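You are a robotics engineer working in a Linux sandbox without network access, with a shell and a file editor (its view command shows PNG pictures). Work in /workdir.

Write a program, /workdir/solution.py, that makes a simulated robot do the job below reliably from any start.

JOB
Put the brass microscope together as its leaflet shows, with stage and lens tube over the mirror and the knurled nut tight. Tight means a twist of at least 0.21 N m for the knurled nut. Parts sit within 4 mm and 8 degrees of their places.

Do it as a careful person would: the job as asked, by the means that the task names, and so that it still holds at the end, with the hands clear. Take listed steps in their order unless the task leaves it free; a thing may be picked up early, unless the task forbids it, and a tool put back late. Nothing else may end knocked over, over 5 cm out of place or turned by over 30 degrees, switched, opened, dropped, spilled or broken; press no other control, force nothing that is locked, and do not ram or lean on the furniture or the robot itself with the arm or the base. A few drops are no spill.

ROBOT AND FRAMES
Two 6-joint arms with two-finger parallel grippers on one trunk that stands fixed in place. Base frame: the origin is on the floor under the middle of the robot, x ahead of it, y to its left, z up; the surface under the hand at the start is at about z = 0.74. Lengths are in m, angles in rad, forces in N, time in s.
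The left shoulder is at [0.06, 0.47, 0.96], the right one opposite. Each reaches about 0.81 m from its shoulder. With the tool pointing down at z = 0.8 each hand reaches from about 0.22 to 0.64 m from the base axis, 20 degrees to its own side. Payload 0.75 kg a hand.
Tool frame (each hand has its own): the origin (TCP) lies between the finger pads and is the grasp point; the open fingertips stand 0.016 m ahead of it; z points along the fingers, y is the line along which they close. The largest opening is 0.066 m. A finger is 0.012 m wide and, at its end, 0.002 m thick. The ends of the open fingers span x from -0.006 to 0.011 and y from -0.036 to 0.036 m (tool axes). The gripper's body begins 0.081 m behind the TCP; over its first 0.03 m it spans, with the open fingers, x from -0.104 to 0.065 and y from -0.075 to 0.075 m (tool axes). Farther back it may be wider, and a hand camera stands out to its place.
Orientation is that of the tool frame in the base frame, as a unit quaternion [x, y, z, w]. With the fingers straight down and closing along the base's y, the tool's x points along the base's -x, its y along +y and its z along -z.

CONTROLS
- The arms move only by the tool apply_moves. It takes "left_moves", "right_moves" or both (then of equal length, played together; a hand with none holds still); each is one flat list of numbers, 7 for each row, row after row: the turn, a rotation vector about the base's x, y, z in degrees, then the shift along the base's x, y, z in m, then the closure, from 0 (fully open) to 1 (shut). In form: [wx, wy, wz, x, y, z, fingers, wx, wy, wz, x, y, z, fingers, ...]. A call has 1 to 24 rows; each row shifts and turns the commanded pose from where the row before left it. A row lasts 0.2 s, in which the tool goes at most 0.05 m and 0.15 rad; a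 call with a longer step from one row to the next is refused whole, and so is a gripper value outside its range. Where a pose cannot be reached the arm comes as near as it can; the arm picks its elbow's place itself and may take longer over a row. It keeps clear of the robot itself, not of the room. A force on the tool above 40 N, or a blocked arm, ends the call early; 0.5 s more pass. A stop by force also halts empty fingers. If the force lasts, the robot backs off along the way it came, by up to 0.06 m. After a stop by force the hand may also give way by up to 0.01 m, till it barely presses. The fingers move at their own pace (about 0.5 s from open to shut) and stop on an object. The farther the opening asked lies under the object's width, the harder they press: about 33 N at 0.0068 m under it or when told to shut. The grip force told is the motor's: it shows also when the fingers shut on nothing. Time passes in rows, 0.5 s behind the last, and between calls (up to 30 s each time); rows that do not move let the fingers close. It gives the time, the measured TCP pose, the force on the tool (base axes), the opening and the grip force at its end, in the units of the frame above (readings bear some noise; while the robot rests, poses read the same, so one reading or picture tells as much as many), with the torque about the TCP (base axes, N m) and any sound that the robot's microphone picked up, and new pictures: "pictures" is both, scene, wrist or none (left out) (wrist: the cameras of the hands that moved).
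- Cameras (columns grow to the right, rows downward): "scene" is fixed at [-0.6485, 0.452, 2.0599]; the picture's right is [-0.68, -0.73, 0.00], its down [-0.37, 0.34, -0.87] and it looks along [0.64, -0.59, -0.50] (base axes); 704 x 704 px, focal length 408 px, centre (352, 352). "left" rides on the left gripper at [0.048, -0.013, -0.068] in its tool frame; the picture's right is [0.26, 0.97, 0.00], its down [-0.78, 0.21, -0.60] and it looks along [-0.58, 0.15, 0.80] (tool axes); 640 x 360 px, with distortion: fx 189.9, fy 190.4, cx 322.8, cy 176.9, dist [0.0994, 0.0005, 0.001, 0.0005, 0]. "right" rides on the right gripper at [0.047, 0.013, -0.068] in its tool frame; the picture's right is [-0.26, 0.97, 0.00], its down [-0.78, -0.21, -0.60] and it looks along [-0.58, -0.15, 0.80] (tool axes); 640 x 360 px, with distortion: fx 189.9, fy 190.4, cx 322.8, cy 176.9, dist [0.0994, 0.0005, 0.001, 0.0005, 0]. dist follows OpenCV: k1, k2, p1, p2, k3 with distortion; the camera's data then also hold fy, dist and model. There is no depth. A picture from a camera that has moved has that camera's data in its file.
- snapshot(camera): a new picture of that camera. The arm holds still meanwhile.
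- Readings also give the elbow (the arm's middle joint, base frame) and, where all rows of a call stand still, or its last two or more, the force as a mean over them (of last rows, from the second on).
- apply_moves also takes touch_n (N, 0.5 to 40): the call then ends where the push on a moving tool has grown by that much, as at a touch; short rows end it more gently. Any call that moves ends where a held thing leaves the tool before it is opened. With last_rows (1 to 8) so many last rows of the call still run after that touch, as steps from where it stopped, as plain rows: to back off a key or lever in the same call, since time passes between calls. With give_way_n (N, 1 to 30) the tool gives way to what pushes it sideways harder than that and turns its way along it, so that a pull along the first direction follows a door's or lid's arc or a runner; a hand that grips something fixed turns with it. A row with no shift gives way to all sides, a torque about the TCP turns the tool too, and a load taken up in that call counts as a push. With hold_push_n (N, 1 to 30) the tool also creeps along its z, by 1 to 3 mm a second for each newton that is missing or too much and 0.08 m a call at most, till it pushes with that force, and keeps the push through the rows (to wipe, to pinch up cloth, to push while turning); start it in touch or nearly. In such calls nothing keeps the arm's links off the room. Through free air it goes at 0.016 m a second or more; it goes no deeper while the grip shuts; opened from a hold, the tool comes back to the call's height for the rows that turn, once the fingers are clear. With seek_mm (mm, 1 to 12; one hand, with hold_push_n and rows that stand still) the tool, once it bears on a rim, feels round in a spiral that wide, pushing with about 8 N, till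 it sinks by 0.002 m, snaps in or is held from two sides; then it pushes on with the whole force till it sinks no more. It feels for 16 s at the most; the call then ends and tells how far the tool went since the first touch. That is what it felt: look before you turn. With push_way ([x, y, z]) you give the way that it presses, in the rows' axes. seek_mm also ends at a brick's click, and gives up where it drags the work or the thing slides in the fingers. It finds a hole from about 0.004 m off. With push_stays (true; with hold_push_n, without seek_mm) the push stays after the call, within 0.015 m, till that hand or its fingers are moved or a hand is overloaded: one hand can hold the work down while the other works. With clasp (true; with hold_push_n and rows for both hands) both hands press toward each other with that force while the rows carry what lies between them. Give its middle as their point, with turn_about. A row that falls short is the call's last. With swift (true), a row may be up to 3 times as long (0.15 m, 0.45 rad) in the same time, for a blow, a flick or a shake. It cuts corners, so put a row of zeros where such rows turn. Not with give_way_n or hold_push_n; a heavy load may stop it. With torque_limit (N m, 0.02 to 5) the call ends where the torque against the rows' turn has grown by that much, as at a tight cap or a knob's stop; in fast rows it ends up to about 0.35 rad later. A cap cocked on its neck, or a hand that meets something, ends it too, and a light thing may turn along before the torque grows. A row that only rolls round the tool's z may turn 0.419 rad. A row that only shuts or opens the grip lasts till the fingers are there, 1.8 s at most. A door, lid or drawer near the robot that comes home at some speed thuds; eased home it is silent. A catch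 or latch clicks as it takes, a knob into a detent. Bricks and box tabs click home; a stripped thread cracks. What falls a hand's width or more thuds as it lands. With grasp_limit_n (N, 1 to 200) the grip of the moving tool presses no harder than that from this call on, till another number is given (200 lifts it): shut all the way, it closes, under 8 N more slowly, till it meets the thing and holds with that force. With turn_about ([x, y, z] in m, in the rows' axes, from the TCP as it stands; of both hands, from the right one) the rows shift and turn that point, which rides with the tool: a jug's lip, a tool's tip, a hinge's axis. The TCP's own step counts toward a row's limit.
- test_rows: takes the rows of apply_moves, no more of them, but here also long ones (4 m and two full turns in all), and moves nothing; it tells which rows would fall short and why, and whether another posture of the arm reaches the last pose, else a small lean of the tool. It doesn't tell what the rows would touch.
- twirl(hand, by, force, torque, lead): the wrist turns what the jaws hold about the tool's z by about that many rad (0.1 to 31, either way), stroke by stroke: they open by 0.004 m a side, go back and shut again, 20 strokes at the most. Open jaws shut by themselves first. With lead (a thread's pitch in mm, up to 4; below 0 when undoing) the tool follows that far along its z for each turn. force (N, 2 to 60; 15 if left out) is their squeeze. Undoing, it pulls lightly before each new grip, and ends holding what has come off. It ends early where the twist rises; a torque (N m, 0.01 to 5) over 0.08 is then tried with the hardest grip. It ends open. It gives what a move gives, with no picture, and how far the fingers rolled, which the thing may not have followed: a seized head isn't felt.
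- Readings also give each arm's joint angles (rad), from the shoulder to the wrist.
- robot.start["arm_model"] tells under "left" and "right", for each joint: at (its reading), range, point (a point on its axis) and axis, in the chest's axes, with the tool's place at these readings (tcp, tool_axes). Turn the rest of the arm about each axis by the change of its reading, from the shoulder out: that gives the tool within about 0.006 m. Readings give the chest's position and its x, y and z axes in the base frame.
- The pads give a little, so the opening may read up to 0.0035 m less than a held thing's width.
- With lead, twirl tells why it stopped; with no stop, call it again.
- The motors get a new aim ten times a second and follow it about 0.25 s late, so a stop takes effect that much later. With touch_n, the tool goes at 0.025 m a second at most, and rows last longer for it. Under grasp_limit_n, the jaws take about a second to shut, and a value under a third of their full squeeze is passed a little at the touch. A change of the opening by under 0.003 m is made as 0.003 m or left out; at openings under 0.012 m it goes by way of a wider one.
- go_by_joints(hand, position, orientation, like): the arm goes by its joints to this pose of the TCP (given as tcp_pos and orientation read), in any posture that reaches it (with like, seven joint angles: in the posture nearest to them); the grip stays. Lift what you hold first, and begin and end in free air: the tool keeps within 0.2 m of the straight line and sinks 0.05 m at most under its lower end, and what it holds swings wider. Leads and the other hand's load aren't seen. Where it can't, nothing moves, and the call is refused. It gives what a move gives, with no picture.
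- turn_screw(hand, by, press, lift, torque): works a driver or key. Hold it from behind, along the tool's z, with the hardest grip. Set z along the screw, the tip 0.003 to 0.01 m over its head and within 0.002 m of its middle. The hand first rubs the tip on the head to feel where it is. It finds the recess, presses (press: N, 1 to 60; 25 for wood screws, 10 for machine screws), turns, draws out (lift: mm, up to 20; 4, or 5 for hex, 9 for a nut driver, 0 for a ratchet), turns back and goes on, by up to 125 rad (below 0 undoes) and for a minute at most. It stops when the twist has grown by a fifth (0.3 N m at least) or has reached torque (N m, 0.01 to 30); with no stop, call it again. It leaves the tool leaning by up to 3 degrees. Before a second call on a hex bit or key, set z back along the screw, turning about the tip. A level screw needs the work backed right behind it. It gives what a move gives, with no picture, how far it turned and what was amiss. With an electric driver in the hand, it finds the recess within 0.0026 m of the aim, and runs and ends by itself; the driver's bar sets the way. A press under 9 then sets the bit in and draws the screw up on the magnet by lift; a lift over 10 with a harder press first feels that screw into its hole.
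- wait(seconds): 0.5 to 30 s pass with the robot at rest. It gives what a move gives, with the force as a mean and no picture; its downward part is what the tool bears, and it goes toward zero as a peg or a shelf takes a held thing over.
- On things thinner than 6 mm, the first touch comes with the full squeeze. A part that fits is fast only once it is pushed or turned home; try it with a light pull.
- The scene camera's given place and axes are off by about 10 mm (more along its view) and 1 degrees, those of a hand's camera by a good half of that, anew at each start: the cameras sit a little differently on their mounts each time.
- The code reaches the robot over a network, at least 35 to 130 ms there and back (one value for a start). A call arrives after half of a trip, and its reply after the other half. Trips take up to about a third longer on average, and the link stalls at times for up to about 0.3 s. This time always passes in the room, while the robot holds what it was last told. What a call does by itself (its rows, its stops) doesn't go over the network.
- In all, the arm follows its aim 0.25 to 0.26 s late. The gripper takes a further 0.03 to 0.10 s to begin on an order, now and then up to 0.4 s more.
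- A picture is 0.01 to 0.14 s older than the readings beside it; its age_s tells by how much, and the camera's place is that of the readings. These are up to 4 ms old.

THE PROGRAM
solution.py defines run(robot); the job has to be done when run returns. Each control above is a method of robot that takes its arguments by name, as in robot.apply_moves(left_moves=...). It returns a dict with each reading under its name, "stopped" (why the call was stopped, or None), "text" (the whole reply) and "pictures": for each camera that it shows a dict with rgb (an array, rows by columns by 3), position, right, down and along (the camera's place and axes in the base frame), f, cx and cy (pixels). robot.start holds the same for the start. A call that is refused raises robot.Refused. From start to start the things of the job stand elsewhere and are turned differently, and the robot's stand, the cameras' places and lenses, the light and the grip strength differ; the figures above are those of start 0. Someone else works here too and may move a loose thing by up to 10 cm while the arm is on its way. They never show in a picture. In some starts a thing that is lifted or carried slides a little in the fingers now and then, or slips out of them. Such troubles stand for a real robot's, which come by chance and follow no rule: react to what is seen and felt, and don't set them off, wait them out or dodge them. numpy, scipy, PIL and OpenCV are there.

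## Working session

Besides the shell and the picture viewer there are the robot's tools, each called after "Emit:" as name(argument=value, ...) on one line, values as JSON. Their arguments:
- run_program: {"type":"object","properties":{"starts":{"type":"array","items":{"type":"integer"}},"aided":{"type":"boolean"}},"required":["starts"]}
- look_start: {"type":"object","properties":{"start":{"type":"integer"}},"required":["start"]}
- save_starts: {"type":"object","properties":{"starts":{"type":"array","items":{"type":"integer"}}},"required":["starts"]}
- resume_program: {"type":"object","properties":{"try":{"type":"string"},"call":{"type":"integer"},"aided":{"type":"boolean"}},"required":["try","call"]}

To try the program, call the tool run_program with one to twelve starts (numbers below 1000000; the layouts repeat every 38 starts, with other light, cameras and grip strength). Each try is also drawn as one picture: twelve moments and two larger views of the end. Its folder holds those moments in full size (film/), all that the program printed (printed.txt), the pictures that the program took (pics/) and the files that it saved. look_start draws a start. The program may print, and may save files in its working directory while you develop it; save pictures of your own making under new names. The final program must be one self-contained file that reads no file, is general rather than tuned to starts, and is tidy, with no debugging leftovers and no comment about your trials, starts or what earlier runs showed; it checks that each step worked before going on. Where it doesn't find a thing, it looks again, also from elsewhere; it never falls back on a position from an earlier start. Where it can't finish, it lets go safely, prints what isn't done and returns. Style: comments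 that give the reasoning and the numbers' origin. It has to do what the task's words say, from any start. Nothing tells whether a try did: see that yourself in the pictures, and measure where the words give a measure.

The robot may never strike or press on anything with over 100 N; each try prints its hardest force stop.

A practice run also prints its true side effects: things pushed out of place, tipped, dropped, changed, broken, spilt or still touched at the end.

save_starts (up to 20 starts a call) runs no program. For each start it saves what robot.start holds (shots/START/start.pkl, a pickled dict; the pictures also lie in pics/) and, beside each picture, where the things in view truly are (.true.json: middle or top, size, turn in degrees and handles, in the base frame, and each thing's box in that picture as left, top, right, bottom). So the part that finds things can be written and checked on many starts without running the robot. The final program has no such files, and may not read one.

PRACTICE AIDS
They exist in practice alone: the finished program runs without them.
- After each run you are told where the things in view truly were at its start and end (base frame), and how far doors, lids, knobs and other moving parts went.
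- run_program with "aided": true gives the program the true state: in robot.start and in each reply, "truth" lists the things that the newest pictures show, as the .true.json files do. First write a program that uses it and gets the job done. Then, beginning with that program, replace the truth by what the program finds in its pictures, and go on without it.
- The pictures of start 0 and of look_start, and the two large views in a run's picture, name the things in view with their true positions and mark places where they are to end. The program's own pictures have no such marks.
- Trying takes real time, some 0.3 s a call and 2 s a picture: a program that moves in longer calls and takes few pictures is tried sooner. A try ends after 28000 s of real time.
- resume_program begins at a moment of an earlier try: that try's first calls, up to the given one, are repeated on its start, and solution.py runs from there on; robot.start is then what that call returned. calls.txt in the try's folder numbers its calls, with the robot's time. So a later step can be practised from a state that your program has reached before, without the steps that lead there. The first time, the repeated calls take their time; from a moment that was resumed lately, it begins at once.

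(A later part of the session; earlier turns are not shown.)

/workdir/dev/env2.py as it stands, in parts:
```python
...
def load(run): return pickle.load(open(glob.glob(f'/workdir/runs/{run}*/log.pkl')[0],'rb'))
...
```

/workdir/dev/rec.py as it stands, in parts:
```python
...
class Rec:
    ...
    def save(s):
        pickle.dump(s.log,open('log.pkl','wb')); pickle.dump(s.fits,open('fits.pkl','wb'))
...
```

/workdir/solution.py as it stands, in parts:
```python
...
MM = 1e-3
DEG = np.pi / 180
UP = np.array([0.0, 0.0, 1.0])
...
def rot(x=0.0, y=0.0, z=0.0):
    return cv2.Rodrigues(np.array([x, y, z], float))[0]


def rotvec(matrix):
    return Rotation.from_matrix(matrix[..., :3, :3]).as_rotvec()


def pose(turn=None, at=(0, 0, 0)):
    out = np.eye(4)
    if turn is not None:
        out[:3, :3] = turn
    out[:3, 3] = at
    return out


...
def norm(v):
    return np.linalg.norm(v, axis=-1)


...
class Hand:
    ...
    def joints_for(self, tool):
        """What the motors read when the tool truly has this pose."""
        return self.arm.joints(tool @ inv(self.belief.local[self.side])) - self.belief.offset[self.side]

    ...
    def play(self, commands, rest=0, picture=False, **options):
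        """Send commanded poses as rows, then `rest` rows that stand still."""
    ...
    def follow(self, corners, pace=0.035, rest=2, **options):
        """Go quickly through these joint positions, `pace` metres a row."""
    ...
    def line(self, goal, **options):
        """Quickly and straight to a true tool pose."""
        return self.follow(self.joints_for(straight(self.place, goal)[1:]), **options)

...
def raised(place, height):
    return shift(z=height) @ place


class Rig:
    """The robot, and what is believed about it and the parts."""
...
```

```bash
cd /workdir; cat > dev/e8.py <<'E'
def aim(lean,az,roll=0): return rot(z=az)@rot(y=lean)@rot(x=np.pi)@rot(z=roll)
def run(robot):
    R=Rec(robot)
    try: work(R)
    finally: R.save()
def work(R):
    rig=Rig(R); H=rig.hands
    H['right'].follow(H['right'].joints_for(pose(aim(0,np.pi),(0.28,-0.42,1.02))))
    h=H['left']; out=[]
    for gain,rest in ((0.6,0),(1.0,0),(0.8,1)):
      for T in (pose(aim(0,180*DEG),(0.44,0.11,0.97)),pose(aim(0,100*DEG),(0.35,0.2,0.96)),pose(aim(30*DEG,140*DEG),(0.5,0.05,0.96))):
        h.follow(h.joints_for(raised(T,0.04))); h.line(T,pace=0.01)
        E=[]
        for k in range(26):
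            if k>=12:
                T=raised(T,-0.002); h.command=raised(h.command,-0.002)
            G=T if k<12 else raised(T,0.002)
            P=h.place; e=np.r_[rotvec(G[:3,:3]@P[:3,:3].T),G[:3,3]-P[:3,3]]
            rad=(T[:3,3]-h.arm.shoulder)*(1,1,0); rad/=norm(rad); tan=np.cross(UP,rad)
            E.append([e[:3]@rad/DEG,e[:3]@tan/DEG,e[2]/DEG,e[3:]@rad/MM,e[3:]@tan/MM,e[5]/MM])
            C=pose(rot(*gain*e[:3])@h.command[:3,:3],h.command[:3,3]+gain*e[3:])
            if k>=12: h.command=raised(h.command,0.002)
            h.play([C],rest=rest)
        out.append((gain,rest,np.array(E)))
    pickle.dump(out,open('servo.pkl','wb'))
E
cat src/[a-g]_*.py dev/rec.py dev/e8.py > solution.py
```

```text
(no output)
```

Emit:
run_program(starts=[2,5], aided=true)

```text
start 2: the program ran to its end; ended at 253 s after 253 calls; force stops 0; side effects: none; picture: runs/012_start2/film.png
truly, at the start (base frame, m): swivel mirror middle [0.43, -0.136, 0.784], turned -57.0 degrees; microscope stage middle [0.355, 0.299, 0.749], turned 134.0 degrees; brass column middle [0.398, 0.198, 0.757], turned -122.0 degrees; microscope arm middle [0.476, 0.268, 0.752], turned -146.0 degrees; lens tube middle [0.323, -0.162, 0.795], turned 64.0 degrees; black eyepiece middle [0.498, -0.006, 0.756], turned -49.0 degrees; knurled nut middle [0.26, 0.086, 0.747], turned -38.0 degrees; optics block middle [0.483, -0.119, 0.757], turned -72.0 degrees; microscope foot middle [0.413, 0.085, 0.814], turned -90.0 degrees; red plug middle [0.374, -0.297, 0.747], turned 0.0 degrees; green plug middle [0.219, -0.307, 0.747], turned 0.0 degrees; blue plug middle [0.324, -0.357, 0.747], turned 0.0 degrees; yellow plug middle [0.269, -0.352, 0.747], turned 0.0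 degrees; microscope leaflet middle [0.711, 0.052, 0.873], turned -97.0 degrees
truly, at the end (base frame, m): swivel mirror middle [0.43, -0.136, 0.784], turned -57.0 degrees; microscope stage middle [0.355, 0.299, 0.749], turned 134.0 degrees; brass column middle [0.398, 0.198, 0.757], turned -122.0 degrees; microscope arm middle [0.476, 0.268, 0.752], turned -146.0 degrees; lens tube middle [0.323, -0.162, 0.795], turned 64.0 degrees; black eyepiece middle [0.498, -0.006, 0.756], turned -49.0 degrees; knurled nut middle [0.26, 0.086, 0.747], turned -38.0 degrees; microscope foot middle [0.413, 0.085, 0.814], turned -90.0 degrees; microscope leaflet middle [0.711, 0.052, 0.873], turned -97.0 degrees; optics block middle [0.483, -0.119, 0.757], turned -72.0 degrees; yellow plug middle [0.269, -0.352, 0.747], turned 0.0 degrees; blue plug middle [0.324, -0.357, 0.747], turned 0.0 degrees; green plug middle [0.219, -0.307, 0.747], turned 0.0 degrees; red plug middle [0.374, -0.297, 0.747], turned 0.0 degrees; telegraph set middle [0.522, -0.565, 0.813], turned -90.0 degrees

start 5: the program ran to its end; ended at 251 s after 253 calls; force stops 0; side effects: none; picture: runs/012_start5/film.png
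truly, at the start (base frame, m): swivel mirror middle [0.427, -0.241, 0.784], turned -71.0 degrees; microscope stage middle [0.341, 0.166, 0.749], turned 147.0 degrees; brass column middle [0.446, -0.162, 0.757], turned -60.0 degrees; microscope arm middle [0.502, 0.151, 0.752], turned 174.0 degrees; lens tube middle [0.343, 0.037, 0.795], turned -149.0 degrees; knurled nut middle [0.335, -0.356, 0.747], turned -118.0 degrees; microscope foot middle [0.462, -0.015, 0.814], turned -90.0 degrees; red plug middle [0.424, -0.397, 0.747], turned 0.0 degrees; blue plug middle [0.374, -0.457, 0.747], turned 0.0 degrees; yellow plug middle [0.319, -0.452, 0.747], turned 0.0 degrees; green plug middle [0.269, -0.407, 0.747], turned 0.0 degrees; optics block middle [0.483, -0.237, 0.757], turned -86.0 degrees; microscope leaflet middle [0.764, 0.035, 0.873], turned -87.0 degrees
truly, at the end (base frame, m): swivel mirror middle [0.427, -0.241, 0.784], turned -71.0 degrees; microscope stage middle [0.341, 0.166, 0.749], turned 147.0 degrees; brass column middle [0.446, -0.162, 0.757], turned -60.0 degrees; microscope arm middle [0.502, 0.151, 0.752], turned 174.0 degrees; lens tube middle [0.343, 0.037, 0.795], turned -149.0 degrees; knurled nut middle [0.335, -0.356, 0.747], turned -118.0 degrees; microscope foot middle [0.462, -0.015, 0.814], turned -90.0 degrees; green plug middle [0.269, -0.407, 0.747], turned 0.0 degrees; yellow plug middle [0.319, -0.452, 0.747], turned 0.0 degrees; microscope leaflet middle [0.764, 0.035, 0.873], turned -87.0 degrees; blue plug middle [0.374, -0.457, 0.747], turned 0.0 degrees; red plug middle [0.424, -0.397, 0.747], turned 0.0 degrees; optics block middle [0.483, -0.237, 0.757], turned -86.0 degrees; telegraph set middle [0.572, -0.665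, 0.813], turned -90.0 degrees
```

```bash
cd /workdir; cat > /tmp/a.py <<'E'
import pickle,numpy as np
np.set_printoptions(precision=1,suppress=True,linewidth=220)
for run in ('012_start2','012_start5'):
  for g,r,E in pickle.load(open(f'runs/{run}/servo.pkl','rb')):
    print(run,g,r,'rot rms late',np.sqrt((E[5:,:3]**2).mean(0)),'first',E[0,:3])
    for k,n in ((3,'rad'),(4,'tan'),(5,'z  ')): print('   ',n,' '.join(f'{v:4.1f}' for v in E[:12,k]),'|',' '.join(f'{v:4.1f}' for v in E[12:,k]))
E
python3 /tmp/a.py
```

```text
012_start2 0.6 0 rot rms late [0.1 0.4 0.1] first [0.2 0.  0.2]
    rad -1.1 -1.1 -1.0  0.7  1.5  0.9  0.7 -0.8 -0.6  0.2 -1.3 -1.1 |  0.5  0.6 -0.7 -0.8  1.2  0.1 -0.4  0.1  2.3  1.3 -1.8 -0.5  0.0 -0.1
    tan  0.5  0.4  0.3 -1.3 -0.7 -0.7 -0.7 -0.0 -0.1  0.1 -0.1 -0.2 | -1.4 -0.8 -0.6  0.0  0.2  0.1  0.1 -0.0 -0.5 -0.5 -0.7 -0.5  0.3  0.2
    z    0.3  0.4  0.6  5.0  4.8  4.7  2.7  2.3  2.1  1.5 -2.3 -2.5 | -1.4 -3.5 -4.0 -0.1 -2.1 -4.4 -1.3 -0.4 -1.7 -0.2  0.7  1.6 -0.3 -0.8
012_start2 0.6 0 rot rms late [0.1 0.3 0.2] first [0.1 0.2 0.4]
    rad  1.1  0.8  0.9  0.5  1.5  1.0  0.7  0.9  0.9  0.8  0.6 -0.3 |  0.2  0.0 -3.1 -2.0 -0.2  0.6  0.9 -0.1  0.2 -0.8 -0.0  0.2  0.9 -0.2
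    tan -2.0 -2.0  0.3  0.3 -0.5 -0.5  0.1  0.3  0.3  0.3  0.3  1.1 |  1.0  1.0  0.7  0.1 -0.1 -0.4 -0.4 -0.5 -0.4 -0.2 -0.8 -0.9 -1.9 -0.8
    z   -2.1 -2.1 -1.9 -1.6 -1.7 -1.7 -1.5  2.2  2.2  2.1  1.6  1.5 |  1.4 -0.8 -1.9 -3.0 -2.2 -2.2 -1.2 -0.9  1.3 -0.5  0.0 -0.3 -0.0 -0.8
012_start2 0.6 0 rot rms late [0.1 0.2 0.1] first [-0.1  1.2  0.3]
    rad -1.7 -0.9  0.1  1.9  1.2  0.2 -0.6 -0.6 -0.6 -0.7 -0.6 -0.6 | -0.5 -0.5 -0.3  0.1  0.1  0.4 -0.2  0.4  0.4  0.0  0.4  1.5  1.3 -0.8
    tan  0.8  0.2  0.4  2.2  1.4 -0.5  0.3  0.2  0.2  0.3  0.2  0.3 |  0.2  0.2  1.1 -0.0 -0.6 -0.9 -1.0 -1.3 -1.6 -1.2 -1.3 -1.2 -0.7 -0.3
    z   -6.8 -2.2  0.9  3.0  2.0  1.5  0.9  0.8  0.8  0.8  0.8  0.8 |  0.8 -1.1  0.2  0.1 -1.7 -1.7 -2.6 -3.3 -4.0 -1.1 -0.5  3.1  1.4 -0.7
012_start2 1.0 0 rot rms late [0.1 0.4 0.2] first [-0.  -0.2 -0.3]
    rad -1.2 -0.1  1.6  0.3 -0.2 -1.1 -1.7  1.2 -0.2 -0.1  1.2  0.8 | -1.7 -0.4  0.3  0.3 -0.1 -0.2  0.4  1.9 -1.7 -0.0  2.5 -0.3 -2.3  0.5
    tan  0.1 -0.2  0.6 -0.0 -0.5 -0.3 -0.5 -0.4 -0.6 -0.6 -1.3 -0.9 |  0.2 -0.1  0.3 -0.0  0.1  0.9  1.1  1.0  1.0  0.8 -0.1 -0.1  0.1 -0.1
    z   -1.9  7.4  5.0  3.9 -1.0 -4.6 -2.0 -0.6 -0.7  0.1  0.4 -2.7 | -3.1  1.6 -0.1 -2.0 -1.2 -2.4  1.1  1.9  0.0  3.8  1.0 -1.4 -2.6 -0.9
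012_start2 1.0 0 rot rms late [0.2 0.2 0.2] first [ 0.3  0.2 -0.1]
    rad  2.8  3.0  0.3 -0.4 -0.7 -0.4 -0.3 -0.3 -0.7 -0.6 -0.6  0.9 | -0.4 -0.3  0.1  0.6 -0.2  0.2  0.3 -0.4 -0.2 -0.3 -0.6  0.8  0.8  1.3
    tan -1.7 -0.3  0.3  0.4  1.8  1.3 -0.7 -0.7  0.3  0.4  0.2 -0.4 | -1.2 -1.2 -0.5  0.3  0.4 -0.8 -0.6 -0.6  0.4  0.7  0.7  1.7  1.6 -0.3
    z    0.0 -1.5 -2.0  0.2  0.0  0.1 -0.1 -0.1  0.1  0.1  0.2  0.0 |  0.2 -0.4 -1.9 -1.0 -1.6  0.4 -0.6 -0.6  0.0 -0.3  0.5  2.3  0.4  1.1
012_start2 1.0 0 rot rms late [0.2 0.2 0.2] first [-0.3  1.2 -0. ]
    rad -2.2 -0.1 -0.3  0.9  2.3  0.4 -0.4 -0.4 -1.8 -0.5  0.3  0.8 | -1.0 -0.4  0.2  1.3 -0.6 -0.2 -0.3 -0.4 -0.5  0.5  0.7 -0.4 -0.4  0.5
    tan  0.1  2.0  2.8  1.3 -0.1 -1.6 -1.9 -2.5  0.1 -0.9  0.7  0.8 |  1.2  1.6  1.5 -1.1 -0.1  0.6  0.5 -0.8 -0.8 -0.9 -0.9 -0.6 -0.1  0.1
    z   -5.7 -1.2  1.2  2.3  3.1  0.3 -0.5 -0.6 -1.0 -0.1  0.4  0.7 | -0.1  0.3  0.8  0.0 -2.6 -3.2  0.6  0.1 -1.3  0.1 -0.2  1.7  0.9  1.4
012_start2 0.8 1 rot rms late [0.1 0.3 0. ] first [-0.2 -0.6 -0.2]
    rad  0.3  1.0 -0.6 -0.8 -0.8 -0.9  0.3  2.2  1.1  0.5 -1.7 -0.9 | -0.6 -0.3 -0.5  0.4  0.1  0.2  0.0  0.3  0.4 -0.4  0.6  0.5 -0.2 -0.6
    tan -0.5 -0.5  0.3 -0.3 -0.3 -0.3 -0.8 -1.6 -0.0 -0.9 -0.9 -0.8 | -0.3  0.3  0.4  0.4  0.3  0.3  0.6  0.4  0.3  0.6  0.4  0.3  0.4  0.4
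    z    6.8  6.5  2.4 -0.2 -0.6 -1.9 -0.2 -2.4 -2.5 -5.1 -5.1 -0.0 | -0.0  1.1  0.0  1.5  2.2  0.3  0.7  0.9 -1.1 -1.1  1.6 -0.3 -2.5 -1.4
012_start2 0.8 1 rot rms late [0.1 0.2 0.1] first [ 0.1  0.3 -0. ]
    rad  1.3  1.2  1.2  2.2  0.3 -0.6 -0.8 -0.7 -0.7  0.2  0.2 -0.1 | -0.2 -0.5 -1.0 -0.4  0.1 -0.1  0.6  0.8 -1.2  0.0 -0.4  0.3  0.0  0.6
    tan -2.6 -1.4 -0.8  0.1  0.1  0.4  0.4  1.2  1.2  0.6  0.4  0.1 | -0.3 -0.3 -0.1 -0.3 -0.1 -0.1 -0.2 -0.7 -0.8 -0.8 -0.4 -0.5  0.3  0.3
    z   -2.4 -2.0 -2.0 -0.3 -0.1 -0.2 -0.2  0.0  0.0 -0.1 -0.1  0.0 |  0.1 -1.8 -1.8 -0.7 -0.2 -0.2  0.6  1.4 -0.1 -0.9 -1.1  1.2  1.2  0.7
012_start2 0.8 1 rot rms late [0.2 0.3 0.1] first [ 0.   0.9 -0.2]
    rad -1.6  0.4  2.4  0.7  0.4 -1.1 -1.2 -1.2  0.5  1.1 -0.6 -1.4 | -0.8 -0.1 -0.2  0.3  0.4  0.6 -0.9  0.7  0.5  1.2 -0.1 -0.5 -0.3 -0.6
    tan  0.2  0.3  0.9  1.1  0.6  0.6  0.7  0.7  0.5  0.5  0.5  0.5 |  0.2 -0.2 -1.8 -1.9 -1.7 -0.3 -0.3 -0.6 -0.9  1.3  0.6  0.9  0.1  0.2
    z   -5.6 -1.2  4.4  3.2  3.1  2.0  1.8  1.7  2.3  2.4 -1.3 -1.6 | -0.2  0.2 -1.0 -0.2 -2.1 -2.6 -5.2 -2.3 -2.8  2.2 -0.0 -1.5 -0.4 -0.6
012_start5 0.6 0 rot rms late [0.1 0.3 0.1] first [ 0.1 -0.1  0.1]
    rad -1.7 -1.1 -0.4  0.3  0.6  1.7  2.3  1.1  0.8  0.1 -0.8 -1.0 | -0.8  0.9 -0.9  0.0  0.1  1.1 -0.6 -1.5 -0.9  0.0 -0.6  0.1  0.7 -0.4
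    tan -1.1 -1.2 -2.2 -2.2 -0.3 -0.2 -0.2 -1.4 -1.3 -1.1  0.2  1.4 |  0.7  0.7  0.5  0.8  0.6  1.3  0.9  0.8  0.8  0.6  0.5 -0.6 -0.4 -0.1
    z    4.1  4.0 -0.5  0.0  0.3  0.3 -0.2 -1.8 -2.3 -2.4 -2.8 -2.7 | -2.8 -1.5 -1.6  2.6  1.4 -0.7 -2.6 -1.9 -0.7 -0.9 -1.1  0.2 -0.6 -0.9
012_start5 0.6 0 rot rms late [0.1 0.2 0.1] first [ 0.2 -0.2  0.1]
    rad  0.6  0.8  0.6  2.9  2.9  1.6  1.2  1.0 -0.1 -0.6 -0.6 -0.5 | -0.5 -2.7 -2.3 -1.8 -1.1  0.1  0.8  0.6  0.3 -0.4  0.1 -0.2 -0.2  0.5
    tan -2.9 -1.7 -0.7  0.1  0.1 -0.1 -0.1 -0.0  0.2  0.9  0.7  0.7 |  1.0  0.8  0.9  0.8  0.6 -0.4 -0.3 -0.5 -0.2 -0.6 -0.4 -0.5 -0.4 -0.5
    z    0.1  0.9  0.6  0.8  0.6 -1.1 -1.6 -1.7 -1.4 -1.3  0.0 -0.1 | -0.5 -2.6 -1.5 -1.2 -1.3 -0.1 -0.4 -0.8  0.0  0.4  0.0  0.5 -0.8 -0.2
012_start5 0.6 0 rot rms late [0.2 0.4 0.2] first [ 0.2  0.9 -0. ]
    rad -5.1 -1.6 -1.2 -0.1  1.0  0.1  1.0  1.4 -1.7  0.3  0.9  0.7 |  0.4 -0.4 -1.4 -1.4 -0.8  0.1 -0.3 -1.2 -0.7  0.8  0.6  0.2  0.2  0.7
    tan -0.2  0.7  0.4 -0.1 -0.3  0.8  2.5  2.7  2.7  2.5  0.4  0.3 |  0.1 -0.7 -0.7 -0.6 -2.2 -0.2 -1.0 -1.2 -0.9 -0.8 -0.9 -0.8 -0.6  0.8
    z   -8.0  0.9  1.2  3.4  4.2  3.4  3.9  3.7  1.5  1.7  1.6  1.3 |  0.9 -1.6 -4.4 -3.2 -5.0 -4.6 -5.3 -6.1 -1.9  0.4  0.4 -0.5  0.1  0.9
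012_start5 1.0 0 rot rms late [0.1 0.4 0.1] first [-0.2 -0.3 -0.2]
    rad -2.8 -0.4  1.1 -0.3  0.9  2.2  1.4 -0.9 -2.8 -0.9  1.9  0.4 |  0.1 -1.9 -0.5  0.7  0.4 -0.3 -0.1  2.3  0.3 -2.3 -0.0  0.4 -0.4  0.1
    tan -0.3  0.9 -0.6 -1.8 -1.8 -0.9 -0.9 -0.2  0.0  0.7  0.9  0.3 | -0.4 -0.0  1.0  0.9  0.7  0.0  0.3  0.1  0.8 -0.8 -0.1 -0.3 -0.4 -0.6
    z    3.2  5.3  3.6 -3.3 -2.9 -2.8 -2.7 -0.6  2.9  5.4  3.1  1.0 | -0.9 -3.8 -3.8 -1.7 -3.3 -3.7 -1.6  3.5  1.6  2.2  2.6  0.6  0.1  0.4
012_start5 1.0 0 rot rms late [0.1 0.3 0.2] first [0.2 0.6 0.3]
    rad  0.2  0.8  1.6  2.0  0.5 -1.3 -1.3 -1.2 -1.1 -0.5 -0.2  1.9 |  0.3 -0.1 -0.9 -0.3  0.3  0.8  1.3  1.4 -2.9 -1.0  0.4  1.2 -1.0  0.1
    tan -1.4 -1.9 -1.7 -1.3  0.6  1.0  1.0  1.0  1.0  1.0  1.0 -0.8 | -0.6 -1.3 -1.1 -1.4  0.1  0.6  0.8  1.0  1.0  0.7 -0.2 -1.7 -1.0 -1.1
    z   -4.6 -2.4  0.9  2.7  1.4  1.1  1.0  0.9  0.0 -0.5 -0.8 -0.6 | -0.6 -2.7 -3.3 -0.8 -0.7  1.5  0.3  1.1 -0.9 -0.8 -0.5  1.5 -0.1  0.5
012_start5 1.0 0 rot rms late [0.2 0.4 0.1] first [0.1 0.8 0.2]
    rad -2.5  0.3  1.8  1.5  0.5 -0.2 -0.3 -0.4 -0.5 -3.1  0.6  2.5 | -0.4 -3.1 -1.2  0.8  1.0  0.5 -0.4 -0.3  0.7  0.6 -0.7  0.1  0.1 -0.1
    tan  0.8 -0.9  0.5  1.7  1.5  1.1  1.1  0.1 -0.6  1.6  0.5 -0.3 | -1.5 -1.4 -0.6 -0.7 -0.8 -0.7 -0.6  0.2 -0.9  0.6  2.9  2.4  1.3 -0.3
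    z   -4.7  1.7  2.7  1.9  1.5  0.8  0.5  0.0 -0.1 -1.7  4.1  5.3 | -1.0 -3.2 -4.0  0.5 -1.3 -3.5 -4.0 -1.4  0.5  2.4  2.0  1.2  0.2 -0.9
012_start5 0.8 1 rot rms late [0.1 0.3 0.1] first [-0.2 -0.4 -0.5]
    rad -1.5  0.0 -0.7  1.0 -0.5  2.0 -0.2  1.3 -0.4 -1.4  1.6  1.5 | -1.1 -1.8 -1.1 -0.0  0.8  0.5 -0.0 -0.0 -0.3  0.1 -0.5  1.1  0.5 -1.5
    tan -0.6  0.7 -0.1 -0.3 -0.1 -0.4 -1.4 -0.5 -0.7 -0.4 -0.1 -0.1 | -0.1 -0.0  0.0 -1.1 -0.9  1.2  1.2  1.1 -0.6  0.1  1.2  0.2  0.1  0.1
    z    5.4  5.3  0.5  0.4 -1.4 -1.5 -1.5 -3.6 -3.4 -1.6 -1.4  0.5 | -0.9  5.6  3.6  2.3  1.0 -1.1 -3.1 -1.0 -0.9 -2.0 -2.6 -3.0 -1.3  3.6
012_start5 0.8 1 rot rms late [0.1 0.3 0.1] first [ 0.1  0.2 -0.1]
    rad  2.0  1.6  0.9  1.0  1.2  1.6  0.5 -0.3 -0.4 -0.6  0.1 -0.1 | -1.9 -2.8 -0.2  0.4  0.1  0.3  0.8  0.3 -1.5  0.0 -0.2 -0.1  0.3  0.1
    tan -3.2 -0.1 -0.7 -0.2 -0.1  0.0  1.0  0.7  0.7  0.7 -0.1 -0.4 | -0.3  0.7  0.8  0.1 -0.2 -0.2 -0.2 -0.2  0.6 -0.6 -0.6 -0.4 -0.5 -0.0
    z   -2.6 -2.1 -2.2 -0.2  0.8  1.3  0.8  0.5  0.4  0.3  0.4  0.2 |  0.2 -1.6 -0.8 -0.7 -1.5 -2.8  0.3  1.0  0.0  0.3 -0.8 -0.5 -0.7  1.0
012_start5 0.8 1 rot rms late [0.2 0.4 0.2] first [0.1 0.8 0. ]
    rad -4.6 -0.5 -0.3 -0.4 -0.0  1.2  1.0 -0.1 -1.5 -1.0 -0.3  0.4 |  1.0  1.0  0.8 -2.1 -0.9  1.2  0.1 -0.3 -0.8  0.5  0.4 -0.2 -0.0  0.1
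    tan  0.0  0.1  0.1 -0.7 -0.4  0.9  1.9  1.4  1.3  1.2 -0.1  0.2 | -1.1 -1.4 -1.4 -0.9 -0.3 -1.4 -0.8  0.3  0.9  0.5  0.6 -0.5 -0.4  1.3
    z   -7.8  2.6  2.8  2.9  4.4  4.9  4.8  1.4 -0.5 -2.0 -0.9 -0.7 | -0.5 -2.6 -5.0 -8.8 -3.4  1.8 -0.6  0.3 -1.5  0.6 -0.5  0.0  0.5  1.1
```

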